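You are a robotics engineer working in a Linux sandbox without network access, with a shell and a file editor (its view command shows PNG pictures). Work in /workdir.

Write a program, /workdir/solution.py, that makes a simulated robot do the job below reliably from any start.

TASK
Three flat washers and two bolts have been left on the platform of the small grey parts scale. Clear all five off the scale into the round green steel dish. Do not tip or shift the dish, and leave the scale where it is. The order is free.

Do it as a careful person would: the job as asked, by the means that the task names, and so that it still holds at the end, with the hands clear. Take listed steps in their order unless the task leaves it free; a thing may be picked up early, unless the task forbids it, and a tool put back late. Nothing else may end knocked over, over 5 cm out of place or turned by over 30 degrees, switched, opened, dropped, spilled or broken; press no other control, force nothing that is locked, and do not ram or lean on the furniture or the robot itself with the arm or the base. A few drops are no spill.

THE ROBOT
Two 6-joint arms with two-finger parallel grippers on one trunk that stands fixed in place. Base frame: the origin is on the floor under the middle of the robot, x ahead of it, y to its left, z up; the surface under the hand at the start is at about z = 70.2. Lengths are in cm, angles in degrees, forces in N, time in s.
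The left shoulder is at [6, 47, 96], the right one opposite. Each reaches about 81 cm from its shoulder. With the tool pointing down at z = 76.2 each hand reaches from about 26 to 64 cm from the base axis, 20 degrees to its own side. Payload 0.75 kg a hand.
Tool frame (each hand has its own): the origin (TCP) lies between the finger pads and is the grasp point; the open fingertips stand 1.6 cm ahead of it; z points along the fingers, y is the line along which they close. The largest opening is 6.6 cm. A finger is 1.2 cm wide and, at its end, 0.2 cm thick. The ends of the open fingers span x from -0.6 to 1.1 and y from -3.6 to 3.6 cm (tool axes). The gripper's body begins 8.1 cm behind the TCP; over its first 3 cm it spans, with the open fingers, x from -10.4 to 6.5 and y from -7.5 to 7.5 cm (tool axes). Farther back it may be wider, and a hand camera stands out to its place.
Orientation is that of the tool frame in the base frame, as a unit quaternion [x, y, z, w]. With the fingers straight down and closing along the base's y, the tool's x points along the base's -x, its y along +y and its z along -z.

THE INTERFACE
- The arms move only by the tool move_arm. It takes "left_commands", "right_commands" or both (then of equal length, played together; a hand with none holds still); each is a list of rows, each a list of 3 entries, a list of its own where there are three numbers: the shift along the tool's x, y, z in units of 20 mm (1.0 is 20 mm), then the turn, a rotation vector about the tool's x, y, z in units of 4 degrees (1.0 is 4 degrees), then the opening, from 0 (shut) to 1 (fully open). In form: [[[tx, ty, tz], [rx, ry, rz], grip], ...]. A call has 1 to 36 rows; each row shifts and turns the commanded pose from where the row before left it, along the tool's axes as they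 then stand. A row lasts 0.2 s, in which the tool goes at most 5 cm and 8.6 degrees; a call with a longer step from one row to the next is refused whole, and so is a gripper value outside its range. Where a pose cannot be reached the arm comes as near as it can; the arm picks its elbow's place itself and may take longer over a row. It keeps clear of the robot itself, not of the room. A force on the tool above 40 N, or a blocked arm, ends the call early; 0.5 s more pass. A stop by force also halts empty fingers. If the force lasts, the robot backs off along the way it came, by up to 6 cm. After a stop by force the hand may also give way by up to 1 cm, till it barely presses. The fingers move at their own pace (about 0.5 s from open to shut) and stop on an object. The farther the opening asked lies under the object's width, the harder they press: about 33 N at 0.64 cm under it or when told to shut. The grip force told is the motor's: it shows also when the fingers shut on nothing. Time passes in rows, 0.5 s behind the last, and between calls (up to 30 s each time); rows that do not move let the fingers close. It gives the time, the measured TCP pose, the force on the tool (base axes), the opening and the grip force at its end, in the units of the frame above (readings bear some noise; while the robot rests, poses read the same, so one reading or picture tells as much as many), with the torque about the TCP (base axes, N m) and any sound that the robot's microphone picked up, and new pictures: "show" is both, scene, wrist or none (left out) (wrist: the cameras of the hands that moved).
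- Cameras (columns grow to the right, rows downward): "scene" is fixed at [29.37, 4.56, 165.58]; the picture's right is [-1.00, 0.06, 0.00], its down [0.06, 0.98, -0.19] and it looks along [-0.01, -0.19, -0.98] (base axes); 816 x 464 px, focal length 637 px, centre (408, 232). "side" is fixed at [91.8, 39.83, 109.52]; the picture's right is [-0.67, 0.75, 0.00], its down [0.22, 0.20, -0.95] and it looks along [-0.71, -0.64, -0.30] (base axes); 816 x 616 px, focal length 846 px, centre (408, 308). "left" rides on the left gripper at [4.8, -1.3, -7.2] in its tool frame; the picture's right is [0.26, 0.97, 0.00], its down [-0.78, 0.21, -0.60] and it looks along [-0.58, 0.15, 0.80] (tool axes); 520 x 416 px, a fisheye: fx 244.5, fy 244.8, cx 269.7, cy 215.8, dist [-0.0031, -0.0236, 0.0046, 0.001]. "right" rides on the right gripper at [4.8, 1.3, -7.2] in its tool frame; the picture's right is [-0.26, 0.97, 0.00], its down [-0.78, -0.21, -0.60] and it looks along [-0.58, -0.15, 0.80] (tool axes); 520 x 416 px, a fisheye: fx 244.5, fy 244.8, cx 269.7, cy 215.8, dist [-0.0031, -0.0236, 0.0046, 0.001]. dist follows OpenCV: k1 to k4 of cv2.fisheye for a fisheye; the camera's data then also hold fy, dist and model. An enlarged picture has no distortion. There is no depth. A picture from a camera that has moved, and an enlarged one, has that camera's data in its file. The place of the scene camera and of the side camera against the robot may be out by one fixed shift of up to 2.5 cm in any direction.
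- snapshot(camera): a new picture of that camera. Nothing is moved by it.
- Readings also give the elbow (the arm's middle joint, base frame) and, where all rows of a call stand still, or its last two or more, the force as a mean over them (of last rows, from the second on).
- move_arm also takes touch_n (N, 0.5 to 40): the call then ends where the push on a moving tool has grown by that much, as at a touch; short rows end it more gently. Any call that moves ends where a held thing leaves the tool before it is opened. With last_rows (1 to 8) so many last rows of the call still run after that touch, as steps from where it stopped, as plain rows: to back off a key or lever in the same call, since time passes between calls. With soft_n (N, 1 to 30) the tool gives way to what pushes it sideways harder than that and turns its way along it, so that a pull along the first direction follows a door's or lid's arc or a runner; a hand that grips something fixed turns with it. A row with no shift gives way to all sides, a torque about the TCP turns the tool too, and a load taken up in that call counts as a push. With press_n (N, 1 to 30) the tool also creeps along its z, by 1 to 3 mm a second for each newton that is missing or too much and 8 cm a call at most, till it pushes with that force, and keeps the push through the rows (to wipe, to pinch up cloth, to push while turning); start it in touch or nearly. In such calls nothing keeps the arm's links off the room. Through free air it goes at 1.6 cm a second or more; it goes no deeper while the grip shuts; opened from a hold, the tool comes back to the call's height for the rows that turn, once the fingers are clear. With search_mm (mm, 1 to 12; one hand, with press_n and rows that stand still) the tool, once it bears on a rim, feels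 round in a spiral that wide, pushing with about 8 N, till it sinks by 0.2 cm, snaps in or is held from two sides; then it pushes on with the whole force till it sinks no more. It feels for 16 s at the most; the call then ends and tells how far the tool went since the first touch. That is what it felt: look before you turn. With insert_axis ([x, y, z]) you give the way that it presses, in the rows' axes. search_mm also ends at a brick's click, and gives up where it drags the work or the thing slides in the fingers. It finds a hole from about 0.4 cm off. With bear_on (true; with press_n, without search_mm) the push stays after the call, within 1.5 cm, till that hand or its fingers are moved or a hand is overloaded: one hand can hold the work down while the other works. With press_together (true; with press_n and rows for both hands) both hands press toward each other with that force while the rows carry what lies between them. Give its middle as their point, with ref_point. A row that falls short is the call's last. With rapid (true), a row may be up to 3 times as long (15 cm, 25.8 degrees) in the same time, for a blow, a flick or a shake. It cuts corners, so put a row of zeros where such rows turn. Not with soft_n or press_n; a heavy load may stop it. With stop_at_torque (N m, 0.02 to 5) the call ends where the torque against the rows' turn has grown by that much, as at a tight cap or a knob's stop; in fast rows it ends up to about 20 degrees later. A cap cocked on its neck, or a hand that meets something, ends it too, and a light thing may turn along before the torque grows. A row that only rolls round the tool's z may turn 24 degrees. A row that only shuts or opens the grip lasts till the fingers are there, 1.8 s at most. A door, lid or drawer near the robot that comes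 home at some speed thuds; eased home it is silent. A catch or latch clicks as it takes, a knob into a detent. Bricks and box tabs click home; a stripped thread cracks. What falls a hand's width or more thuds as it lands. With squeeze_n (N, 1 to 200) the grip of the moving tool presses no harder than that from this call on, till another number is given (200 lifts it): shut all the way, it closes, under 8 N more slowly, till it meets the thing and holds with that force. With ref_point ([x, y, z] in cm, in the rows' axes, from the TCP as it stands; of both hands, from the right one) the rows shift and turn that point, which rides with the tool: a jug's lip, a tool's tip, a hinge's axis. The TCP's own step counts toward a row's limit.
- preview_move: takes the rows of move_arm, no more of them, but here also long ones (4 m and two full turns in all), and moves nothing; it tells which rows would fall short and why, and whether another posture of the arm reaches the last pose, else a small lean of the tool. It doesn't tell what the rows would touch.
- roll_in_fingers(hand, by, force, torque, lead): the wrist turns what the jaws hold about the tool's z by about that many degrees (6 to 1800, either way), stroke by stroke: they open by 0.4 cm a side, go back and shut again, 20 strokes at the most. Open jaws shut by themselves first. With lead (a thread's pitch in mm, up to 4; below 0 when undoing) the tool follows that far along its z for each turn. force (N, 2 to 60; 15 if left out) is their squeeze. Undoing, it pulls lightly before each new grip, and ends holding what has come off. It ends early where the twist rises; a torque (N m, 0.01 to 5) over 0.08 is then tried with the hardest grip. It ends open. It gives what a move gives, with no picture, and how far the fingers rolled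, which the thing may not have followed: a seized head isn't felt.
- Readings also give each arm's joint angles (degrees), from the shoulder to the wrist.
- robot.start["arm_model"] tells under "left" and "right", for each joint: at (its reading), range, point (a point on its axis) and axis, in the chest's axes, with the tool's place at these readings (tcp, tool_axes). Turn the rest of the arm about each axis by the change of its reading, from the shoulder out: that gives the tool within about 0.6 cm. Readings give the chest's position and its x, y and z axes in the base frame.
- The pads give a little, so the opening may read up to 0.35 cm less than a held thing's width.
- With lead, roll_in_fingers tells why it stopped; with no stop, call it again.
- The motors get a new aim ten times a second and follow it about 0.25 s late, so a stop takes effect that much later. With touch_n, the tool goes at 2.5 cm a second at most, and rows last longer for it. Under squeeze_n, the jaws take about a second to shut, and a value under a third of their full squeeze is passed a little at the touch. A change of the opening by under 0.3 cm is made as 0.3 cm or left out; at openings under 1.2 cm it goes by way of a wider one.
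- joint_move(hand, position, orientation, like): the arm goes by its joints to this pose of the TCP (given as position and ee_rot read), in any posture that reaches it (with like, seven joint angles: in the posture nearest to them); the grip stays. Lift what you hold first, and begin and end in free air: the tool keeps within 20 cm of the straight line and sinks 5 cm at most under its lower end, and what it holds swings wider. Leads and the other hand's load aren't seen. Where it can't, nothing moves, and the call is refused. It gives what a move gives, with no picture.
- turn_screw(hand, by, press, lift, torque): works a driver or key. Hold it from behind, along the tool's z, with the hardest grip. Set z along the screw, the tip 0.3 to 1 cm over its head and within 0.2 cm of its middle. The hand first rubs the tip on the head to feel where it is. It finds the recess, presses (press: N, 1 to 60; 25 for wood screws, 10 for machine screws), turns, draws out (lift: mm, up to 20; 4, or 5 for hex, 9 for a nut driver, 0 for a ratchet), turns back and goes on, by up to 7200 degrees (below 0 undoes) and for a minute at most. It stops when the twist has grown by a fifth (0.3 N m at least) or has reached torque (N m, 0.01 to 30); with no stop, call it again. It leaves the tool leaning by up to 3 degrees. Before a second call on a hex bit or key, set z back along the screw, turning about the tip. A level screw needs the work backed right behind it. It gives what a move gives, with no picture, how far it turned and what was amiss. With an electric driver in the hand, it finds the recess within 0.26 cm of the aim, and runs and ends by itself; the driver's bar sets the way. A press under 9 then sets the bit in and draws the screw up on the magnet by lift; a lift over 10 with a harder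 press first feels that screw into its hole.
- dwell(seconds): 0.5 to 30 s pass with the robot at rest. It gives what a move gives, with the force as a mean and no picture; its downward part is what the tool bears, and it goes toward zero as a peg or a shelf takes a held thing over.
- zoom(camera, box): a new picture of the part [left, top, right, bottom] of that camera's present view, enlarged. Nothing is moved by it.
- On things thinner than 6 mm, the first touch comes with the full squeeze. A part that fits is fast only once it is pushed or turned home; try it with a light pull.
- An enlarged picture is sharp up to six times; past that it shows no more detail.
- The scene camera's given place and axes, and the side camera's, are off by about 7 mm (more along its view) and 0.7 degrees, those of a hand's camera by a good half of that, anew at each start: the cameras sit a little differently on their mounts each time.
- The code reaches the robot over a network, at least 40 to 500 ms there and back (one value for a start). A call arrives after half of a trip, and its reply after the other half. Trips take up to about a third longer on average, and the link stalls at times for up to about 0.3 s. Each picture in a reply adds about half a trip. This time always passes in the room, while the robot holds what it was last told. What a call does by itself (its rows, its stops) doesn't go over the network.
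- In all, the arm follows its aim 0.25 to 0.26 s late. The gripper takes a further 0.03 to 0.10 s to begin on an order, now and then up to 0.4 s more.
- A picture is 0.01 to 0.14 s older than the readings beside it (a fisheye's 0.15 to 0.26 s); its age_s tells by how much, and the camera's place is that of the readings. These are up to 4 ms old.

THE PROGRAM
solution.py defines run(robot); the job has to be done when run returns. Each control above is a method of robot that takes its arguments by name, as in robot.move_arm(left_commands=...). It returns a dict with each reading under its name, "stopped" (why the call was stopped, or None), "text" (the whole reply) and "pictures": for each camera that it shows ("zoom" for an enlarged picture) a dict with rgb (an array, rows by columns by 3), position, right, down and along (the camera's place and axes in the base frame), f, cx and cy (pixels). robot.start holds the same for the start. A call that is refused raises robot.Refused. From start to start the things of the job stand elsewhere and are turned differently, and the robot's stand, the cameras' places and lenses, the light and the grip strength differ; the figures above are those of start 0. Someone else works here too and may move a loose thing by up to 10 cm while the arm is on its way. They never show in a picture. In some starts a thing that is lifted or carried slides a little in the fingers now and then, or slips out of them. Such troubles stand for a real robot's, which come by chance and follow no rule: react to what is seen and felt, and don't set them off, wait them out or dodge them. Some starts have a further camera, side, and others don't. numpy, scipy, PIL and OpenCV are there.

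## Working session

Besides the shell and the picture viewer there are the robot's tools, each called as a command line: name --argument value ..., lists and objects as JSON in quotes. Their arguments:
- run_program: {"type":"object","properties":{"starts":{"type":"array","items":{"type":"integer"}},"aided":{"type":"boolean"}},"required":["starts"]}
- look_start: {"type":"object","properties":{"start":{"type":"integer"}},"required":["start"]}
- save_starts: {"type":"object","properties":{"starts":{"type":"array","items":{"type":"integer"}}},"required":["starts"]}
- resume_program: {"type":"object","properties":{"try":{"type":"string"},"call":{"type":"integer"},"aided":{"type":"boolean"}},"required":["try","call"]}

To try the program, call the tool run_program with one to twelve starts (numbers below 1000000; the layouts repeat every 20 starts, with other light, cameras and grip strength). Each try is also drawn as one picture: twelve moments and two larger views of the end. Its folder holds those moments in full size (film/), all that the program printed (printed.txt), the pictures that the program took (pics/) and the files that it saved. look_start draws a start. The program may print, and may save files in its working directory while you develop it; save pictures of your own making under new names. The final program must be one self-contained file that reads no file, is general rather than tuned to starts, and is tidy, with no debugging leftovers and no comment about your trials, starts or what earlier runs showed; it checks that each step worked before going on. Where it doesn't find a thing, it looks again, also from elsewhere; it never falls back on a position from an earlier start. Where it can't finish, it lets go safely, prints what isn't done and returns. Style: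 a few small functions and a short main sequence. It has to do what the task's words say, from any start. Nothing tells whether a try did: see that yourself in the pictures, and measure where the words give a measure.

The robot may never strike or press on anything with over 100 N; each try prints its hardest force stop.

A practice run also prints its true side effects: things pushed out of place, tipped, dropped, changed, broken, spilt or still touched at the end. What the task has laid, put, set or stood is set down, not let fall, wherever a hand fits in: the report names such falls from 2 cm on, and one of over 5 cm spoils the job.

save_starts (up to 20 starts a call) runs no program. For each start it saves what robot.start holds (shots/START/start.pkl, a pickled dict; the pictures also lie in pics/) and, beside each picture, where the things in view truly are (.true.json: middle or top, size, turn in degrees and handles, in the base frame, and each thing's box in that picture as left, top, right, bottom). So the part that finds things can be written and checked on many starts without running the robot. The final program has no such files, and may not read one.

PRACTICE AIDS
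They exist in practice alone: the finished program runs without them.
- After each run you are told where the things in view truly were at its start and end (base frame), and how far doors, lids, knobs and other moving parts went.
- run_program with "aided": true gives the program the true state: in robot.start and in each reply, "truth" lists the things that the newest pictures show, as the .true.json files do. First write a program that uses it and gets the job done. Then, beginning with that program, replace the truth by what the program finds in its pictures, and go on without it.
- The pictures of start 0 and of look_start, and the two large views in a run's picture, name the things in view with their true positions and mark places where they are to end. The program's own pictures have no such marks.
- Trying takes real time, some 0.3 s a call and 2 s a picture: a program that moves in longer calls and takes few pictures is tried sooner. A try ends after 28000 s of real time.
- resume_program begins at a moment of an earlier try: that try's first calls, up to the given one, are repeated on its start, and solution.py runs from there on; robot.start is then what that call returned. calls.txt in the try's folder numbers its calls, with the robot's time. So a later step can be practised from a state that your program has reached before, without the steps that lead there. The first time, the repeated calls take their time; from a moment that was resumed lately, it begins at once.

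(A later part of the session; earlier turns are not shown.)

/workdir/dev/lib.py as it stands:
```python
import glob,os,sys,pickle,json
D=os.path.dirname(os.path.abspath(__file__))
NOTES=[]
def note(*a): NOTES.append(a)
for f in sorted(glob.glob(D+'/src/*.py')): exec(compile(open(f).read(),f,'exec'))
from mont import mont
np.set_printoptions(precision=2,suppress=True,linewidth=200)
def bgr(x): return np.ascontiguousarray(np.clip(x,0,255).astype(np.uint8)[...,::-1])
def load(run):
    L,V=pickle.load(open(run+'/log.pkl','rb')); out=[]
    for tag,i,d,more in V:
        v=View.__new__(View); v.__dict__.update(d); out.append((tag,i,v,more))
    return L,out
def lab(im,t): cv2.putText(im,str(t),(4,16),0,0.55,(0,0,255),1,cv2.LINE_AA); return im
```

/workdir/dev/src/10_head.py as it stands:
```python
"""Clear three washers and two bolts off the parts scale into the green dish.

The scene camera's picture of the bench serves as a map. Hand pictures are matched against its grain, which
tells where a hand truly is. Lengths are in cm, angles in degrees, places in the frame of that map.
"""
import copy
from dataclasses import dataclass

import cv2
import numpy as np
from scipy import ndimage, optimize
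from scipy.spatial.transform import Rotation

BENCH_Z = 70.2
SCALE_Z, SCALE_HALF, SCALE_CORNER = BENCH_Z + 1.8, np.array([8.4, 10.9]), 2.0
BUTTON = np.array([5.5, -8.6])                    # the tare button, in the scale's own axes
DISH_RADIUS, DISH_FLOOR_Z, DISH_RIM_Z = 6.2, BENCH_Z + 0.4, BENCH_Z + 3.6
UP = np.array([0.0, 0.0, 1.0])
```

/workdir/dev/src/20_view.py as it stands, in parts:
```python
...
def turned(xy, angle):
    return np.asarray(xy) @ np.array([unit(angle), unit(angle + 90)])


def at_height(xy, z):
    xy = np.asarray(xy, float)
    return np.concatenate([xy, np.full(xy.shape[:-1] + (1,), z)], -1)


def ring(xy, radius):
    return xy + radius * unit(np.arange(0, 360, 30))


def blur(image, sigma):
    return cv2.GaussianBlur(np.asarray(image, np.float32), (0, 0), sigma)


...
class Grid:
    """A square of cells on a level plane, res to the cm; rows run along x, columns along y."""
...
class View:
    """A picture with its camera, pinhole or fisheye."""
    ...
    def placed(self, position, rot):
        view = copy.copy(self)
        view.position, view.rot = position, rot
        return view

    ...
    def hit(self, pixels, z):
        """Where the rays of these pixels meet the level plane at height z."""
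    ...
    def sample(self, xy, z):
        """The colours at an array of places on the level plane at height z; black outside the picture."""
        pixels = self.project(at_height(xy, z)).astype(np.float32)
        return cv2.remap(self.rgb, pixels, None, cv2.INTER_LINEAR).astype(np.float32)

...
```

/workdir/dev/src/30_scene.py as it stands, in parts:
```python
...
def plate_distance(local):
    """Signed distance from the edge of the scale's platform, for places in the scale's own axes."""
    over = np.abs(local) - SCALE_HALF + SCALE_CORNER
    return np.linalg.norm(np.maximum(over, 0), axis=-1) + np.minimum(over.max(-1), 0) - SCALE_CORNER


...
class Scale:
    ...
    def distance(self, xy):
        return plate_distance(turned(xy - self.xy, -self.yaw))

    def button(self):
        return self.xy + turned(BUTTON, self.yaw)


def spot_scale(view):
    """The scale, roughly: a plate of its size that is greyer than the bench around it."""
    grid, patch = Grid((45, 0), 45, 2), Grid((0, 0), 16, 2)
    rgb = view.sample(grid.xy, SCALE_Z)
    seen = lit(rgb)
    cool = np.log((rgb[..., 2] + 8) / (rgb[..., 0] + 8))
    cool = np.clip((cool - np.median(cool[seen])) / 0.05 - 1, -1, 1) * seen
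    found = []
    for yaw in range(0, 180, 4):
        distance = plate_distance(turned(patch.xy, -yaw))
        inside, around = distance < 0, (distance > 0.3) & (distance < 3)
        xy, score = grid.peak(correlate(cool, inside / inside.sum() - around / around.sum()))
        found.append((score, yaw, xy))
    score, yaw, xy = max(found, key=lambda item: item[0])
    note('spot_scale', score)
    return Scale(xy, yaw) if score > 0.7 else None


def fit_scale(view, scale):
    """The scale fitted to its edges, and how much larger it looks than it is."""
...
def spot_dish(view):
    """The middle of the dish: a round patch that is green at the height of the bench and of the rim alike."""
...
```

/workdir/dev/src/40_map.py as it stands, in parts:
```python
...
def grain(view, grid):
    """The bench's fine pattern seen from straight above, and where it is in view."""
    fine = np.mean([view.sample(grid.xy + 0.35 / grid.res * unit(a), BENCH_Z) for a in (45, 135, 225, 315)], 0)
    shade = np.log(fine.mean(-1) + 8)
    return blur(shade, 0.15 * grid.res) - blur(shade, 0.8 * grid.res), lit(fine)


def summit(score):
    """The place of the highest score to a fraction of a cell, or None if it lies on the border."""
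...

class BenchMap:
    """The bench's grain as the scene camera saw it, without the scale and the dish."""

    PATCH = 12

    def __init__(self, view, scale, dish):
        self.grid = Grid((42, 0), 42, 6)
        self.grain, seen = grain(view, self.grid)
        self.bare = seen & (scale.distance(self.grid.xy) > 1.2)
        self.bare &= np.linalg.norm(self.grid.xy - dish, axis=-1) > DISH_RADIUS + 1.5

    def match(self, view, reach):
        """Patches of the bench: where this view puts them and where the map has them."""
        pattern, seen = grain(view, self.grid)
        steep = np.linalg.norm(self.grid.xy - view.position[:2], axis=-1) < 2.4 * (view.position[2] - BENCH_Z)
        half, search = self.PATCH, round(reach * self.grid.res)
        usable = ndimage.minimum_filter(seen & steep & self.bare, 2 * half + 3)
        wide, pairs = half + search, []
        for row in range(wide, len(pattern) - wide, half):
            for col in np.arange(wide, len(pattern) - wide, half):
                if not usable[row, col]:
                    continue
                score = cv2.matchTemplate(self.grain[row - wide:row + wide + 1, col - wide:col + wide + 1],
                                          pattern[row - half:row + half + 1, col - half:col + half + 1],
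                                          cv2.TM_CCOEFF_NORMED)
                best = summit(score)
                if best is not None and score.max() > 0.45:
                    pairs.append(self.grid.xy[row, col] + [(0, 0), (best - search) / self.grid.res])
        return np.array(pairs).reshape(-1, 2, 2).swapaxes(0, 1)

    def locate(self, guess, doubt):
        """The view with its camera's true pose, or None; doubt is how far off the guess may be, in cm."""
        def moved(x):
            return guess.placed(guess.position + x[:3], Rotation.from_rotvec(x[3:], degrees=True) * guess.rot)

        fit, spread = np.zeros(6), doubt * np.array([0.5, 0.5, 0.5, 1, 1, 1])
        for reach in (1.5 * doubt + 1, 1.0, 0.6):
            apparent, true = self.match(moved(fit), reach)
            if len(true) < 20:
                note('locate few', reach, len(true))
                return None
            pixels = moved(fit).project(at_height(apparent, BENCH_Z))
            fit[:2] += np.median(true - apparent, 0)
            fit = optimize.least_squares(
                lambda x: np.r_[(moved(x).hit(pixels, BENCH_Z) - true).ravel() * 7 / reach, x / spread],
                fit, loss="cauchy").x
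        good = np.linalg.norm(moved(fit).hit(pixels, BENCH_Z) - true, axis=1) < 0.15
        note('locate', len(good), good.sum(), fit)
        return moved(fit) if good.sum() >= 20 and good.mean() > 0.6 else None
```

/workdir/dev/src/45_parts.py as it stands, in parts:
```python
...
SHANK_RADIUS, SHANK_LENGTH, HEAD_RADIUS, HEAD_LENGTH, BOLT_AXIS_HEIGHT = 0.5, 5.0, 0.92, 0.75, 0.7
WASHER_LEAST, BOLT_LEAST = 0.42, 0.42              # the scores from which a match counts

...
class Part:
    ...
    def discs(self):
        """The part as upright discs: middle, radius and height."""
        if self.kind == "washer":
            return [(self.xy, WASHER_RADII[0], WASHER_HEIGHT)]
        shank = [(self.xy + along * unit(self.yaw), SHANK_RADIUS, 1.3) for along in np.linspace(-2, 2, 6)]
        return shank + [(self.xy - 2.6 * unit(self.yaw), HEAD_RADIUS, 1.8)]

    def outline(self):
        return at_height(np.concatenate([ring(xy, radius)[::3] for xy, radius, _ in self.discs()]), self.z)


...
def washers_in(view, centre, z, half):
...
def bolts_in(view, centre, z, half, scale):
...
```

```bash
cd /workdir/dev; sed -i 's/^WASHER_LEAST, BOLT_LEAST = 0.42, 0.42 /WASHER_LEAST, BOLT_LEAST = 0.42, 0.40 /' src/45_parts.py
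python - <<'E'
p='src/40_map.py'; s=open(p).read()
a=s.index('class BenchMap'); b=s.index('    def match')
s=s[:a]+'''class BenchMap:
    """The bench's grain as the scene camera saw it."""

    PATCH = 12

    def __init__(self, view):
        self.grid = Grid((42, 0), 42, 6)
        self.grain, self.bare = grain(view, self.grid)

    def leave_out(self, scale, dish):
        self.bare &= scale.distance(self.grid.xy) > 1.2
        self.bare &= distance(self.grid.xy, dish) > DISH_RADIUS + 1.5

'''+s[b:]
s=s.replace("np.linalg.norm(self.grid.xy - view.position[:2], axis=-1)","distance(self.grid.xy, view.position[:2])")
s=s.replace("np.linalg.norm(moved(fit).hit(pixels, BENCH_Z) - true, axis=1)","distance(moved(fit).hit(pixels, BENCH_Z), true)")
open(p,'w').write(s)
p='src/20_view.py'; s=open(p).read()
s=s.replace('''def at_height(''','''def distance(a, b):
    return np.linalg.norm(a - b, axis=-1)


def angle_between(a, b, period=360):
    return np.abs((a - b + period / 2) % period - period / 2)


def at_height(''')
s=s.replace("np.full(xy.shape[:-1] + (1,), z)","np.broadcast_to(z, xy.shape[:-1])[..., None]")
open(p,'w').write(s)
p='src/30_scene.py'; s=open(p).read()
s=s.replace('''        distance = plate_distance(turned(patch.xy, -yaw))
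        inside, around = distance < 0, (distance > 0.3) & (distance < 3)''','''        beyond = plate_distance(turned(patch.xy, -yaw))
        inside, around = beyond < 0, (beyond > 0.3) & (beyond < 3)''')
open(p,'w').write(s)
E
cat > src/50_hand.py <<'E'
# ---------------------------------------------------------------- the cameras and the hands

TIP = np.array([0.4, 0.0, 1.6])                   # between the ends of the fingers, in the tool's axes
WRIST = np.array([0.0, 0.0, -20.0])
TIP_HALF_WIDTH, FULL_OPENING, ARM_LENGTH = 0.5, 6.6, 60.6
CARRY_Z = DISH_RIM_Z + 1.1                        # of the lowest point of a carried part


def posture(heading, lean, roll=0.0):
    """The tool pointing down, its tip swung out by lean along heading and to the side by roll."""
    heading, lean, roll = np.broadcast_arrays(heading, lean, roll)
    return Rotation.from_euler("ZXY", np.stack([heading, roll, 180 - lean], -1), degrees=True)


def fingers(opening):
    """Points on the tapering fingers, from the tip, in the tool's axes."""
    return np.array([(across * (TIP_HALF_WIDTH + 0.35 * up), side * (opening / 2 + out * (0.2 + 0.38 * up)), -up)
                     for up in np.arange(0, 4.5, 0.75) for across in (-1, 0, 1) for side in (-1, 1) for out in (0, 1)])


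def finger_corner(view, guess):
    """The inner near corner of a fingertip, in a view that is placed in the tool's axes; None if unclear."""
    grid, patch = Grid(guess, 1.8, 50), Grid((0, 0), 0.7, 50)
    back, out = -patch.xy[..., 0], patch.xy[..., 1] * np.sign(guess[1])
    finger = (out >= 0) & (back >= 0.38 * np.maximum(out - 0.15, 0))
    shade = np.log(view.sample(grid.xy, 0).mean(-1) + 8)
    score = cv2.matchTemplate(shade - blur(shade, 5), blur(finger, 5) - blur(finger, 1), cv2.TM_CCOEFF_NORMED)
    best = summit(score)
    return None if best is None or score.max() < 0.55 else guess + (best - len(score) // 2) / grid.res


class Camera:
    """Takes pictures and gives them the pose that the camera is known to have."""

    def __init__(self, robot, name):
        self.robot, self.name = robot, name
        self.frame = View(robot.start["pictures"][name])

    def view(self, picture):
        view = View(picture)
        return view.placed(self.frame.position, view.rot)

    def box(self, points):
        return self.frame.box(points)

    def snapshot(self):
        return self.view(self.robot.snapshot(camera=self.name)["pictures"][self.name])

    def zoom(self, points):
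        return self.view(self.robot.zoom(camera=self.name, box=self.box(points))["pictures"]["zoom"])


class Hand(Camera):
    """One arm. Its tip and rot are the true pose: the readings, corrected by what its camera saw last."""

    def __init__(self, robot, name):
        super().__init__(robot, name)
        self.shoulder = np.array(robot.start["chest position"]) + robot.start["arm_model"][name]["point"][1]
        self.shift, self.twist, self.doubt = np.zeros(3), Rotation.identity(), 3.0
        self.take(robot.start)
        self.aim, self.opening, self.parked = (self.read_tip, self.read_rot), FULL_OPENING, False
        self.mount_rot = self.read_rot.inv() * self.frame.rot
        self.mount = self.read_rot.inv().apply(self.frame.position - self.read_tip)
        self.lens = self.mount                    # where the camera truly sits, from the tip

    def take(self, reply):
        self.read_rot = Rotation.from_quat(reply[f"{self.name}_ee_rot"])
        self.read_tip = np.array(reply[f"{self.name}_position"]) + self.read_rot.apply(TIP)
        self.width = reply[f"{self.name}_grip_width"]

    @property
    def tip(self):
        return self.read_tip + self.shift

    @property
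    def rot(self):
        return self.twist * self.read_rot

    def view(self, picture):
        view = View(picture)
        read_rot = view.rot * self.mount_rot.inv()
        tip = view.position - read_rot.apply(self.mount) + self.shift
        return view.placed(tip + (self.twist * read_rot).apply(self.lens), self.twist * view.rot)

    def box(self, points):
        return self.frame.placed(self.tip + self.rot.apply(self.lens), self.rot * self.mount_rot).box(points)

    def find_itself(self, bench):
        """Match a picture against the map and, if that works, correct the pose by it."""
        def tip_of(view):
            return view.position - (view.rot * self.mount_rot.inv()).apply(self.lens)

        guess = self.snapshot()
        true = bench.locate(guess, self.doubt)
        keep('self', true or guess)
        if true is not None:
            self.shift = self.shift + tip_of(true) - tip_of(guess)
            self.twist = true.rot * guess.rot.inv() * self.twist
            self.doubt = 1.0
            note('found itself', self.name, self.shift, self.twist.as_rotvec(degrees=True))

    def find_fingertips(self):
        """Measure where the camera sits against the fingertips' near corners, if both are seen."""
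        corners = np.array([[TIP_HALF_WIDTH, side * self.width / 2] for side in (-1, 1)])
        around = at_height(np.concatenate([ring(corner, 2.0) for corner in corners]), 0)
        view = self.zoom(self.tip + self.rot.apply(around)).placed(self.mount, self.mount_rot)
        seen = [finger_corner(view, corner) for corner in corners]
        note('fingertips', self.name, seen)
        if seen[0] is not None and seen[1] is not None and abs(seen[1][0] - seen[0][0]) < 0.15:
            shrink = self.width / distance(*seen)
            self.lens = at_height(corners.mean(0), 0) + shrink * (self.mount - at_height(np.mean(seen, 0), 0))
            note('lens', self.lens - self.mount)

    def bearing(self, xy):
        way = xy - self.shoulder[:2]
        return np.degrees(np.arctan2(way[1], way[0]))

    def reaches(self, tip, rot):
        """Whether the arm gets there short of full stretch and of the shoulder's lower stop."""
        wrist = tip - self.shift + (self.twist.inv() * rot).apply(WRIST - TIP) - self.shoulder
        span = np.linalg.norm(wrist, axis=-1)
        upper_arm = np.degrees(np.arccos(np.minimum(span / ARM_LENGTH, 1)) + np.arcsin(wrist[..., 2] / span))
        return (span < ARM_LENGTH - 1.5) & (upper_arm > 12.5)

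    def can_take(self, tip, rot):
        rows = self.rows(tip - self.shift, self.twist.inv() * rot, 1)
        note('preview', self.robot.preview_move(**{f"{self.name}_commands": rows})["text"][:170])
        return "fall short" not in self.robot.preview_move(**{f"{self.name}_commands": rows})["text"]

    def rows(self, tip, rot, count):
        """Rows that take the commanded pose straight to this one."""
        start, start_rot = self.aim
        turn = (start_rot.inv() * rot).as_rotvec(degrees=True)
        share = np.linspace(0, 1, count + 1)[:, None]
        rots = start_rot * Rotation.from_rotvec(share * turn, degrees=True)
        steps = rots[:-1].inv().apply(np.diff(start + share * (tip - start) - rots.apply(TIP), axis=0))
        return [[(step / 2).tolist(), (turn / count / 4).tolist(), self.opening / FULL_OPENING] for step in steps]

    def play(self, tip, rot, pace=1.0, rest=1):
        """Command a pose as the readings have it, at pace cm a row. False if the robot stopped on the way."""
        turn = np.degrees((self.aim[1].inv() * rot).magnitude())
        rows = self.rows(tip, rot, int(max(distance(tip, self.aim[0]) / pace, turn / min(3 * pace, 7))) + 1)
        rows += [[[0, 0, 0], [0, 0, 0], self.opening / FULL_OPENING]] * rest
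        self.parked = False
        for first in range(0, len(rows), 36):
            reply = self.robot.move_arm(**{f"{self.name}_commands": rows[first:first + 36]})
            self.take(reply)
            if reply["stopped"]:
                note('STOPPED', reply["stopped"], self.tip)
                self.aim = self.read_tip, self.read_rot
                return False
        self.aim = tip, rot
        note('play', self.name[0], 'tip', self.tip, 'lag', self.read_tip - tip, 'w', self.width, 'Fz', reply[f"{self.name}_force"][2])
        return True

    def go(self, tip, rot, pace=3.0):
        """Head for a true pose; friction leaves the tool up to some 2 cm behind."""
        return self.play(tip - self.shift, self.twist.inv() * rot, pace)

    def nudge(self, tip, rot):
        """Move the command by as much as the tool still lies from a true pose."""
        turn = self.twist.inv() * rot * self.read_rot.inv()
        return self.play(self.aim[0] + tip - self.tip, turn * self.aim[1])

    def grip(self, opening):
        self.opening = opening
        return self.play(*self.aim, rest=5)

    def touch_down(self, tip, rot):
        """Lower the fingertips onto the surface that this pose lies on. True if they met it there."""
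        moving = self.nudge(tip, rot)
        while moving and self.tip[2] > tip[2] - 1:
            height = self.tip[2]
            moving = self.play(self.aim[0] - 0.4 * UP, self.aim[1])
            if moving and height - self.tip[2] < 0.1 and self.tip[2] < tip[2] + 0.7:
                note('touch', self.tip - tip, (self.rot * rot.inv()).as_rotvec(degrees=True))
                self.shift[2] += tip[2] - self.tip[2]
                return True
            moving = moving and self.aim[0][2] > self.read_tip[2] - 1.6
        return False

    def lift(self, load):
        """Raise the load, given as points in the tool's axes, to the carrying height."""
        rot = self.rot
        tip = at_height(self.tip[:2], CARRY_Z - rot.apply(load)[:, 2].min())
        return self.go(tip + UP, rot, 1.0) and self.play(self.aim[0] + (tip[2] - self.tip[2]) * UP, self.aim[1])

    def carry(self, load, xy, rot):
        """Take the load over a place at the carrying height, in short legs that make up for the arm's sag."""
        start, start_rot = self.tip[:2], self.rot
        turn = (start_rot.inv() * rot).as_rotvec(degrees=True)
        legs = int(max(distance(xy, start) / 4, np.linalg.norm(turn) / 12)) + 1
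        for share in np.arange(1, legs + 1) / legs:
            now = start_rot * Rotation.from_rotvec(min(1.3 * share, 1) * turn, degrees=True)
            sag = np.clip(self.aim[0][2] - self.read_tip[2], -0.6, 1.3)
            if not self.go(at_height(start + share * (xy - start), CARRY_Z + sag - now.apply(load)[:, 2].min()), now, 1.5):
                return False
            note('   low point', (self.tip + self.rot.apply(load))[:, 2].min(), held())
        return True

    def rise(self, z):
        if self.tip[2] < z - 2:
            self.go(at_height(self.tip[:2], z), self.rot, 2.0)

    def park(self):
        """Go up and out of the scene camera's way."""
        if not self.parked:
            self.rise(BENCH_Z + 12)
            self.opening = FULL_OPENING
            self.rise(BENCH_Z + 24)
            self.parked = self.go(self.shoulder + [25, 0, 3], posture(0, 0))


E
cat > src/60_place.py <<'E'
# ---------------------------------------------------------------- the workplace

WANTED = {"washer": 3, "bolt": 2}
BENCH_MIDDLE = np.array([40.0, 0.0])
HOVER_HEIGHT = 20.0


class Workplace:
    """The hands, and what has been seen of the bench so far."""

    def __init__(self, robot):
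        self.scene, self.hands = Camera(robot, "scene"), [Hand(robot, "left"), Hand(robot, "right")]
        self.scale = self.dish = None
        self.in_dish, self.delivered, self.tries = [], Counter(), []
        self.park_hands()
        size = self.find_scale(self.scene)
        if size is not None:
            position = self.scene.frame.position
            position[2] = SCALE_Z + (position[2] - SCALE_Z) / size
        self.bench = BenchMap(self.scene.snapshot())

    def park_hands(self, but=None):
        for hand in self.hands:
            if hand is not but:
                hand.park()

    def hover(self, hand, xy, z):
        """Bring a hand high over a place, with its camera looking down on it."""
        self.park_hands(but=hand)
        hand.rise(BENCH_Z + HOVER_HEIGHT)
        rots = posture(hand.bearing(xy), np.arange(15, 46))
        axes = rots.apply(UP)
        tips = at_height(xy, z) + axes * HOVER_HEIGHT / axes[:, 2:]
        least_lean = hand.reaches(tips, rots).argmax()
        hand.opening = 5.0
        hand.go(tips[least_lean], rots[least_lean])
        if hand.lens is hand.mount:
            hand.find_fingertips()
        hand.find_itself(self.bench)

    def eyes(self, xy, z):
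        """One camera after the other, each with a clear view of this place."""
        self.park_hands()
        yield self.scene
        for hand in sorted(self.hands, key=lambda hand: distance(hand.shoulder[:2], xy)):
            self.hover(hand, xy, z)
            yield hand

    def find_scale(self, camera):
        """Note where the scale stands. Gives how much larger it looks than it is, or None if it isn't seen."""
        scale = spot_scale(camera.snapshot())
        if scale is not None:
            scale, size = fit_scale(camera.zoom(at_height(ring(scale.xy, 15), SCALE_Z)), scale)
            note('scale', scale, size)
            if abs(size - 1) < 0.08:
                self.scale = scale
                return size
        return None

    def find_dish(self, camera):
        dish = spot_dish(camera.snapshot())
        if dish is not None:
            self.dish = dish
        return dish is not None

    def find_scale_and_dish(self):
        found = (any(self.find_scale(camera) for camera in self.eyes(BENCH_MIDDLE, SCALE_Z))
                 and any(self.find_dish(camera) for camera in self.eyes(BENCH_MIDDLE, BENCH_Z)))
        if found:
            self.bench.leave_out(self.scale, self.dish)
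        return found

    def floor_at(self, xy):
        if distance(xy, self.dish) < DISH_RADIUS:
            return DISH_FLOOR_Z
        return SCALE_Z if self.scale.distance(xy) < 0 else BENCH_Z

    def parts_seen(self, camera, xy, z, half):
        """The parts that lie around a place, at its height."""
        view = camera.zoom(at_height(ring(xy, half), z))
        parts = washers_in(view, xy, z, half) + bolts_in(view, xy, z, half, self.scale)
        keep('parts', view, xy, z, half, (self.scale.xy, self.scale.yaw), [part.__dict__ for part in parts], truth(self))
        note('seen by', camera.name, told(self, parts))
        return [part for part in parts if self.floor_at(part.xy) == z]

    def look_into_dish(self, camera, released=None):
        """Count what the dish holds; a part that was just released counts if it is seen where it was put."""
        seen = self.parts_seen(camera, self.dish, DISH_FLOOR_Z, DISH_RADIUS + 1)
        self.in_dish += seen
        if released and any(part.kind == released.kind and distance(part.xy, released.xy) < 2 for part in seen):
            self.delivered[released.kind] += 1
        self.delivered |= Counter(part.kind for part in seen)
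        note('DELIVERED', dict(self.delivered))

    def missing(self):
        return Counter(WANTED) - self.delivered

    def search(self):
        """What one look after the other shows of parts outside the dish: on the scale, then on the bench."""
        for camera in self.eyes(self.scale.xy, SCALE_Z):
            yield self.parts_seen(camera, self.scale.xy, SCALE_Z, 14)
            if camera is not self.scene and not self.missing():
                return
        for camera in self.eyes(self.dish, DISH_FLOOR_Z):
            self.look_into_dish(camera)
            if not self.missing():
                return
        spots = [(self.dish + self.scale.xy) / 2, self.dish, *ring(self.scale.xy, 13)[::2]]
        for cameras in zip_lazily([self.eyes(spot, BENCH_Z) for spot in spots], spots):
            camera, spot = cameras
            yield [part for part in self.parts_seen(camera, spot, BENCH_Z, 13) if part.kind in self.missing()]

    def tries_at(self, part):
        return [(hand, rot) for xy, hand, rot in self.tries if distance(xy, part.xy) < 1.5]

    def relief(self, xy, floor, parts, skirt):
        """The height of what stands at these places, with a sloping skirt around everything."""
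        things = [(np.abs(distance(xy, self.dish) - DISH_RADIUS + 0.15) - 0.15, DISH_RIM_Z),
                  (self.scale.distance(xy), SCALE_Z), (distance(xy, self.scale.button()) - 1, SCALE_Z + 0.4)]
        things += [(distance(xy, middle) - radius, part.z + height)
                   for part in parts for middle, radius, height in part.discs()]
        return floor + np.max([np.clip(1 - gap / skirt, 0, 1) * max(top - floor, 0) for gap, top in things], 0)


def zip_lazily(sources, spots):
    for _ in range(3):
        for source, spot in zip(sources, spots):
            yield next(source), spot


E
cat > src/70_plan.py <<'E'
# ---------------------------------------------------------------- choosing poses

OPENINGS = {"washer": 3.6, "bolt": 3.0}
HELD_WIDTHS = {"washer": (2.0, 2.7), "bolt": (0.55, 1.25)}
GRIPPER_BODY = np.array([(x, side * y, -10) for x, y in ((-10.8, 3), (-3, 7.5), (2.5, 7.5), (6, 2)) for side in (-1, 1)])
ROBOT_FRONT_X = 21.0                              # the gripper's body keeps ahead of this


@dataclass
class Plan:
    hand: Hand
    tip: np.ndarray
    rot: Rotation
    cost: float


def all_postures(*angles):
    heading, lean, roll = [a.ravel() for a in np.meshgrid(*angles)]
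    return heading, lean, roll, posture(heading, lean, roll)


def swept(rots, points):
    """Points of the tool as seen from its tip in base axes, for each of many postures."""
    return np.swapaxes(rots.as_matrix() @ points.T, -1, -2)


def lowest_tip(place, xy, offsets, floor, parts, skirt):
    """How far down the tip can come at xy before one of these points meets something."""
    return (place.relief(xy[:, None] + offsets[..., :2], floor, parts, skirt) - offsets[..., 2]).max(-1)


def cheapest(hand, tips, rots, cost):
    """The cheapest of these poses that the arm can take, or None."""
    too_near = np.maximum(ROBOT_FRONT_X - tips[:, 0] - swept(rots, GRIPPER_BODY)[..., 0].min(-1), 0)
    cost = np.where(hand.reaches(tips, rots), cost + 15 * too_near, np.inf)
    for _ in range(8):
        best = cost.argmin()
        if np.isinf(cost[best]):
            break
        if hand.can_take(tips[best], rots[best]):
            note('plan', hand.name, tips[best], angles(rots[best]), cost[best], 'near', too_near[best])
            return Plan(hand, tips[best], rots[best], cost[best])
        cost[(rots * rots[best].inv()).magnitude() < np.radians(10)] = np.inf
    return None


def washer_seat(rot):
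    """The slope of the fingers' ends, and how far from their lower corner a washer's middle belongs."""
    rise = -rot.apply([1, 0, 0])[..., 2]
    return rise, np.minimum(TIP_HALF_WIDTH, 0.07 / np.maximum(np.abs(rise), 1e-3))


def grasp_tip(part, rot):
    """Where the tip has to be for the open fingers to stand on either side of the part."""
    z = part.z - swept(rot, fingers(OPENINGS[part.kind]))[..., 2].min(-1)
    rise, seat = washer_seat(rot)
    ahead = np.sign(rise) * (TIP_HALF_WIDTH - seat) * (part.kind == "washer")
    return at_height(part.xy - ahead[..., None] * rot.apply([1, 0, 0])[..., :2], z)


def plan_grasp(place, hand, part, others):
    """The most upright grasp that is in reach, clear of everything and unlike those that failed."""
    bearing = hand.bearing(part.xy)
    if part.kind == "washer":
        heading, lean, roll, rots = all_postures(bearing + np.arange(-100, 101, 10), np.arange(-20, 42, 2), [0])
        cost = np.zeros(len(rots))
    else:
        headings = part.yaw + np.array([-12, 0, 12, 168, 180, 192])
        heading, lean, roll, rots = all_postures(headings, np.arange(-20, 42, 2), np.arange(-20, 21, 5))
        cost = angle_between(heading, part.yaw, 180) + 1.5 * np.abs(roll)
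    cost = cost + np.abs(lean) + 0.1 * angle_between(heading, bearing)
    cost[angle_between(heading, bearing) > 110] = np.inf
    for tried, rot in place.tries_at(part):
        cost += 20 * (tried is hand and (rots * rot.inv()).magnitude() < np.radians(25))
    tips, offsets = grasp_tip(part, rots), swept(rots, fingers(OPENINGS[part.kind]))
    cost += 100 * (lowest_tip(place, tips[:, :2], offsets, part.z, others, 1.0) - tips[:, 2])
    cost[lowest_tip(place, tips[:, :2], offsets, part.z, [], 0.3) > tips[:, 2] + 0.1] = np.inf
    return cheapest(hand, tips, rots, cost)


def plan_release(place, hand, load):
    """A pose that sets the load down about level on a free part of the dish's floor, clear of its wall."""
    heading, lean, roll, rots = all_postures(hand.bearing(place.dish) + np.arange(-75, 76, 15),
                                             np.arange(-16, 41, 8), np.arange(-24, 25, 8))
    offsets = swept(rots, np.concatenate([load, fingers(hand.width + 1)]))
    hang = -offsets[..., 2].min(-1)
    cost = 25 * hang + 0.1 * np.degrees((rots * hand.rot.inv()).magnitude())
    spots = place.dish + np.concatenate([[(0, 0)], ring(0, 1.5)[::2], ring(0, 2.6)])
    tips = np.concatenate([at_height(xy, lowest_tip(place, xy, offsets, DISH_FLOOR_Z, place.in_dish, 1.2) + 0.5)
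                           for xy in np.repeat(spots[:, None], len(rots), 1)])
    raised = tips[:, 2] - 0.5 - DISH_FLOOR_Z - np.tile(hang, len(spots))
    cost = np.tile(cost, len(spots)) + 60 * raised - 2 * distance(tips[:, :2], place.dish)
    return cheapest(hand, tips, Rotation.concatenate([rots] * len(spots)), cost)


E
cat > src/80_main.py <<'E'
# ---------------------------------------------------------------- the job

def next_part(place):
    """The part to fetch next, washers first, and the others in sight; None when no look shows one."""
    for parts in place.search():
        fresh = [part for part in parts if len(place.tries_at(part)) < 4]
        if fresh:
            part = min(fresh, key=lambda part: (len(place.tries_at(part)), part.kind == "bolt", -part.score))
            return part, [other for other in parts if other is not part]
    return None, []


def look_again(place, hand, part, half=5.0):
    """The part as the hand sees it now, or None if it isn't there, and its neighbours."""
    seen = place.parts_seen(hand, part.xy, part.z, half)
    same = [other for other in seen if other.kind == part.kind and distance(other.xy, part.xy) < 1.5
            and angle_between(other.yaw, part.yaw, 180) < 15]
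    found = max(same, key=lambda other: other.score, default=None)
    return found, [other for other in seen if other is not found]


def close_in(place, hand, part, rot):
    """Stand the open fingers on either side of the part, looking on the way. Gives the part, or None."""
    hand.opening = OPENINGS[part.kind]
    if not hand.go(grasp_tip(part, rot) + 8 * UP, rot):
        return None
    hand.find_itself(place.bench)
    part = look_again(place, hand, part)[0] or part
    if not hand.go(grasp_tip(part, rot) + 3.5 * UP, rot):
        return None
    part = look_again(place, hand, part)[0]
    if part is None or not hand.nudge(grasp_tip(part, rot) + UP, rot):
        return None
    if part.kind == "washer":
        part = look_again(place, hand, part, 3.0)[0]
    if part is None or not hand.touch_down(grasp_tip(part, rot), rot):
        return None
    return look_again(place, hand, part, 3.0)[0] if part.kind == "washer" else part


def well_seated(hand, part):
    """Whether the fingers, as they stand, would close on the part's middle."""
    along, across, _ = np.abs(hand.rot.inv().apply(grasp_tip(part, hand.rot) - hand.tip))
    note('SEAT', hand.rot.inv().apply(grasp_tip(part, hand.rot) - hand.tip), washer_seat(hand.rot)[1])
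    return part.kind == "bolt" or (along < 0.05 + 0.55 * washer_seat(hand.rot)[1] and across < 0.45)


def holds(hand, part):
    narrowest, widest = HELD_WIDTHS[part.kind]
    return hand.opening == 0 and narrowest < hand.width < widest


def grasp(place, part, others):
    """Close a hand on the part. Gives the hand and the part as it was last seen, or None if that failed."""
    note('==== GRASP', told(place, [part]))
    plans = [plan for hand in place.hands if (plan := plan_grasp(place, hand, part, others))]
    plan = min(plans, key=lambda plan: plan.cost, default=None)
    if plan:
        place.hover(plan.hand, part.xy, part.z)
        seen, neighbours = look_again(place, plan.hand, part, 9.0)
        plan = plan_grasp(place, plan.hand, seen or part, others + neighbours)
    place.tries.append((part.xy, plan and plan.hand, plan.rot if plan else posture(0, 0)))
    for _ in range(3 if plan else 0):
        part = close_in(place, plan.hand, seen or part, plan.rot)
        if part is None:
            break
        seen = part
        if well_seated(plan.hand, part):
            if plan.hand.grip(0) and holds(plan.hand, part):
                return plan.hand, part
            plan.hand.grip(OPENINGS[part.kind])
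            break
    return None


def release(hand, tip, rot):
    """Lower the load to this pose, let go and rise. True if the hand got there still holding it."""
    arrived = hand.go(tip + 1.0 * UP, rot, 1.0) and hand.nudge(tip, rot) and hand.width > 0.5
    note('RELEASE', hand.tip - tip, held())
    hand.grip(max(hand.width + 1, 1.8))
    hand.rise(tip[2] + 11)
    hand.grip(FULL_OPENING)
    return arrived


def over_dish(place, hand, part, load):
    """Carry the load over the dish and see that the dish is there. Gives the pose for the release, or None."""
    for _ in range(3):
        plan, expected = plan_release(place, hand, load), place.dish
        if plan is None or not hand.carry(load, plan.tip[:2], plan.rot) or not holds(hand, part):
            break
        hand.find_itself(place.bench)
        if place.find_dish(hand):
            if distance(place.dish, expected) < 1:
                return plan.tip + at_height(place.dish - expected, 0), plan.rot
        elif not place.find_dish(place.scene):
            break
    return None


def deliver(place, hand, part):
    """Take the held part into the dish; if that can't be done, put it back where it lay."""
    tip, rot = hand.tip, hand.rot
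    load = rot.inv().apply(part.outline() - tip)
    pose = over_dish(place, hand, part, load) if hand.lift(load) and holds(hand, part) else None
    if pose:
        arrived = release(hand, *pose)
        place.look_into_dish(hand, replace(part, xy=pose[0][:2]) if arrived else None)
    elif holds(hand, part):
        hand.carry(load, tip[:2], rot)
        release(hand, tip + 0.3 * UP, rot)


def run(robot):
    place = Workplace(robot)
    for _ in range(24):
        if not place.find_scale_and_dish():
            print("The scale or the dish could not be found.")
            break
        part, others = next_part(place)
        if part is None:
            break
        held_part = grasp(place, part, others)
        if held_part:
            deliver(place, *held_part)
    place.park_hands()
    for kind, count in place.missing().items():
        print(f"Not done: {count} of the {WANTED[kind]} {kind}s not seen in the dish.")
E
sed -i 's/^from dataclasses import dataclass/from collections import Counter\nfrom dataclasses import dataclass, replace/' src/10_head.py
cat > rec.py <<'E'
import pickle, time, traceback
class Rec:
    def __init__(s,robot):
        s._r=robot; s.start=robot.start; s.Refused=robot.Refused; s.L=[('start',{},robot.start,'')]; s.tag=''; s.last=robot.start; s.T=robot.start.get('truth',[])
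    def __getattr__(s,name):
        def f(**k):
            o=getattr(s._r,name)(**k); s.L.append((name,k,o,s.tag)); s.last=o
            if o.get('truth'): s.T=o['truth']
            return o
        return f
REC=None; NOTES=[]; VIEWS=[]
np.set_printoptions(precision=2,suppress=True,linewidth=200)
def note(*a):
    NOTES.append(f'[{len(REC.L)-1}] '+' '.join(f'{x:.2f}' if isinstance(x,(float,np.floating)) else str(x) for x in a))
def keep(tag,view,*more):
    d=dict(view.__dict__); d['rgb']=cv2.imencode('.jpg',d['rgb'],[cv2.IMWRITE_JPEG_QUALITY,97])[1]
    VIEWS.append((tag,len(REC.L)-1,d,more))
def angles(rot):
    h,r,l=rot.as_euler('ZXY',degrees=True); return np.round([h,(180-l+180)%360-180,r])
def truth(place):
    S=[t for t in REC.start.get('truth',[]) if t['name']=='parts scale']
    if not S: return []
    S=S[0]; dy=(place.scale.yaw-S['yaw']+90)%180-90
    return [(t['name'],place.scale.xy+turned(np.array(t['centre'][:2])-S['centre'][:2],dy),t['foot_top_z'][0],t.get('yaw',0)+dy) for t in REC.T if t['name'] in('washer','bolt','washer dish')]
def told(place,parts):
    T=truth(place); out=[]
    for p in parts:
        d=[np.linalg.norm(p.xy-t[1]) for t in T if t[0]==p.kind]
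        out.append(f"{p.kind[0]}{p.xy}{'' if p.kind=='washer' else p.yaw} s{p.score:.2f}"+('' if not T else ' FALSE' if min(d+[9])>1.5 else ''))
    return ' | '.join(out)
def held():
    return ''
_run=run
def run(robot):
    global REC
    REC=Rec(robot); t0=time.time()
    try: _run(REC)
    except Exception: note(traceback.format_exc()); raise
    finally:
        note('real time',time.time()-t0,'cpu',time.process_time())
        open('notes.txt','w').write('\n'.join(NOTES)+'\n')
        for n,k,o,t in REC.L:
            if n!='start' and 'pictures' in o: o['pictures']={c:{a:b for a,b in p.items() if a!='rgb'} for c,p in o['pictures'].items()}
        pickle.dump((REC.L,VIEWS),open('log.pkl','wb'))
E
python - <<'E'
p='lib.py'; s=open(p).read()
s=s.replace("v.__dict__.update(d);","v.__dict__.update(d); v.rgb=v.rgb if v.rgb.ndim==3 else cv2.imdecode(v.rgb,1);")
s=s.replace("def note(*a): NOTES.append(a)","def note(*a): NOTES.append(a)\ndef keep(*a): pass")
open(p,'w').write(s)
E
python - <<'E'
import sys; sys.path.insert(0,'/workdir/dev')
from lib import *
print(sys.version)
R=posture(30,15); print(R.apply([1,0,0]),R.apply([0,0,1]),washer_seat(R),grasp_tip(Part('washer',np.array([50.,0]),72,1),R))
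R=posture([30,30],[15,0]); print(grasp_tip(Part('washer',np.array([50.,0]),72,1),R))
E
cat src/*.py rec.py > ../solution.py; python -m pyflakes ../solution.py 2>&1 | head; wc -l ../solution.py
```

```text
3.13.15 (main, Aug  5 2026, 12:25:43) [GCC 15.3.0]
[-0.84 -0.48 -0.26] [ 0.22  0.13 -0.97] (np.float64(0.258819045102521), np.float64(0.27045923136093886)) [50.19  0.11 72.13]
[[50.19  0.11 72.13]
 [50.    0.   72.  ]]
python3.13: No module named pyflakes
981 ../solution.py
```

run_program --starts '[2,14]' --aided true

```text
start 2: the program ran to its end; ended at 375 s after 291 calls; force stops 0; side effects: none; picture: runs/007_start2/film.png
truly, at the start (base frame, cm): bolt middle [51.5, -9.7, 72.9], turned 10.0 degrees; washer dish middle [26.1, 4.7, 72.0], turned 78.0 degrees; bolt middle [52.9, -17.6, 72.9], turned 10.0 degrees; washer middle [44.5, -10.0, 72.1], turned -80.0 degrees; washer middle [45.3, -14.9, 72.1], turned -80.0 degrees; washer middle [46.2, -19.8, 72.1], turned -80.0 degrees; parts scale middle [50.6, -16.0, 71.1], turned 10.0 degrees; fuel bottle cap middle [60.0, -40.0, 88.6], turned -90.0 degrees; fuel bottle middle [60.0, -40.0, 79.7], turned -90.0 degrees; spark plugs carton middle [56.5, 17.5, 72.9], turned -99.0 degrees; parts scale tare button middle [57.5, -23.5, 72.1], slid to -0.0 (shut 0.0, open 0.2); right tool box latch middle [56.8, 33.8, 76.4], turned to 0.0 degrees (shut 0.0, open 60.0); funnel middle [62.0, -54.0, 75.2], turned -90.0 degrees
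truly, at the end (base frame, cm): bolt middle [27.8, 1.7, 71.6], turned 15.0 degrees; washer dish middle [26.3, 4.0, 72.0], turned 76.0 degrees; bolt middle [27.2, 6.3, 71.5], turned -17.0 degrees; washer middle [26.2, 6.2, 70.7], turned -136.0 degrees; washer middle [27.6, 1.7, 70.7], turned -82.0 degrees; washer middle [29.0, 3.9, 70.7], turned -92.0 degrees; parts scale middle [50.6, -15.9, 71.1], turned 10.0 degrees; crimper anvil middle [51.8, 59.4, 81.9], slid to -0.0 (shut 0.0, open 1.1); fuel bottle cap middle [60.0, -40.0, 88.6], turned -90.0 degrees; rubber mallet middle [39.4, 55.3, 73.2], turned -126.0 degrees; crimper jaws middle [48.3, 58.9, 72.8], turned to -0.0 degrees (shut 0.0, open 6.0); fuel bottle middle [60.0, -40.0, 79.7], turned -90.0 degrees; left tool box latch middle [56.0, 61.8, 76.4], turned to 0.0 degrees (shut 0.0, open 60.0); right tool box latch middle [56.8, 33.8, 76.4], turned to 0.0 degrees (shut 0.0, open 60.0); corner bead crimper middle [49.5, 73.4, 74.6], turned -82.0 degrees; funnel middle [62.0, -54.0, 75.2], turned -90.0 degrees
truly, parts that move: parts scale tare button slides from 0 (shut) to 2 (open) mm: -0 at the start, -0 to -0 on the way, -0 at the end; right tool box latch turns from 0 (shut) to 60 (open) degrees: 0 at the start, 0 to 0 on the way, 0 at the end; crimper anvil slides from 0 (shut) to 11 (open) mm: -0 at the start, -0 to -0 on the way, -0 at the end; crimper jaws turns from 0 (shut) to 6 (open) degrees: -0 at the start, -0 to -0 on the way, -0 at the end; left tool box latch turns from 0 (shut) to 60 (open) degrees: 0 at the start, 0 to 0 on the way, 0 at the end; tool box lid turns from 0 (shut) to 100 (open) degrees: -0 at the start, -0 to -0 on the way, -0 at the end

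start 14: the program ran to its end; ended at 121 s after 109 calls; force stops 0; side effects: washer dish tipped; washer dish was pushed out of place; picture: runs/007_start14/film.png
truly, at the start (base frame, cm): bolt middle [61.6, 5.6, 72.9], turned -37.0 degrees; washer dish middle [25.2, 14.4, 72.0], turned 139.0 degrees; bolt middle [56.8, -0.8, 72.9], turned -37.0 degrees; washer middle [56.6, 10.6, 72.1], turned -127.0 degrees; washer middle [53.6, 6.6, 72.1], turned -127.0 degrees; washer middle [50.6, 2.6, 72.1], turned -127.0 degrees; parts scale middle [56.4, 2.0, 71.1], turned -37.0 degrees; fuel bottle cap middle [60.0, -30.0, 88.6], turned -90.0 degrees; spark plugs carton middle [56.5, 27.5, 72.9], turned -99.0 degrees; parts scale tare button middle [55.7, -8.2, 72.1], slid to -0.0 (shut 0.0, open 0.2); right tool box latch middle [56.8, 43.8, 76.4], turned to 0.0 degrees (shut 0.0, open 60.0); fuel bottle middle [60.0, -30.0, 79.7], turned -90.0 degrees
truly, at the end (base frame, cm): bolt middle [61.6, 5.6, 72.9], turned -37.0 degrees; washer dish middle [193.7, 112.7, 6.2], turned 173.0 degrees; bolt middle [59.9, 3.5, 72.9], turned -19.0 degrees; washer middle [56.6, 10.6, 72.1], turned -127.0 degrees; washer middle [53.9, 5.9, 72.1], turned -113.0 degrees; washer middle [50.3, 2.6, 72.1], turned -115.0 degrees; parts scale middle [56.4, 2.0, 71.1], turned -37.0 degrees; right tool box latch middle [56.8, 43.8, 76.4], turned to 0.0 degrees (shut 0.0, open 60.0); crimper anvil middle [51.8, 69.4, 81.9], slid to -0.0 (shut 0.0, open 1.1); fuel bottle cap middle [60.0, -30.0, 88.6], turned -90.0 degrees; rubber mallet middle [39.4, 65.3, 73.2], turned -126.0 degrees; crimper jaws middle [48.3, 68.9, 72.8], turned to -0.0 degrees (shut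 0.0, open 6.0); hose clips carton middle [56.5, -60.5, 73.7], turned -76.0 degrees; fuel bottle middle [60.0, -30.0, 79.7], turned -90.0 degrees; left tool box latch middle [56.0, 71.8, 76.4], turned to 0.0 degrees (shut 0.0, open 60.0); funnel middle [62.0, -44.0, 75.2], turned -90.0 degrees
truly, parts that move: parts scale tare button slides from 0 (shut) to 2 (open) mm: -0 at the start, -0 to -0 on the way, -0 at the end; right tool box latch turns from 0 (shut) to 60 (open) degrees: 0 at the start, 0 to 0 on the way, 0 at the end; crimper anvil slides from 0 (shut) to 11 (open) mm: -0 at the start, -0 to -0 on the way, -0 at the end; crimper jaws turns from 0 (shut) to 6 (open) degrees: -0 at the start, -0 to -0 on the way, -0 at the end; left tool box latch turns from 0 (shut) to 60 (open) degrees: 0 at the start, 0 to 0 on the way, 0 at the end
The scale or the dish could not be found.
Not done: 3 of the 3 washers not seen in the dish.
Not done: 2 of the 2 bolts not seen in the dish.
```

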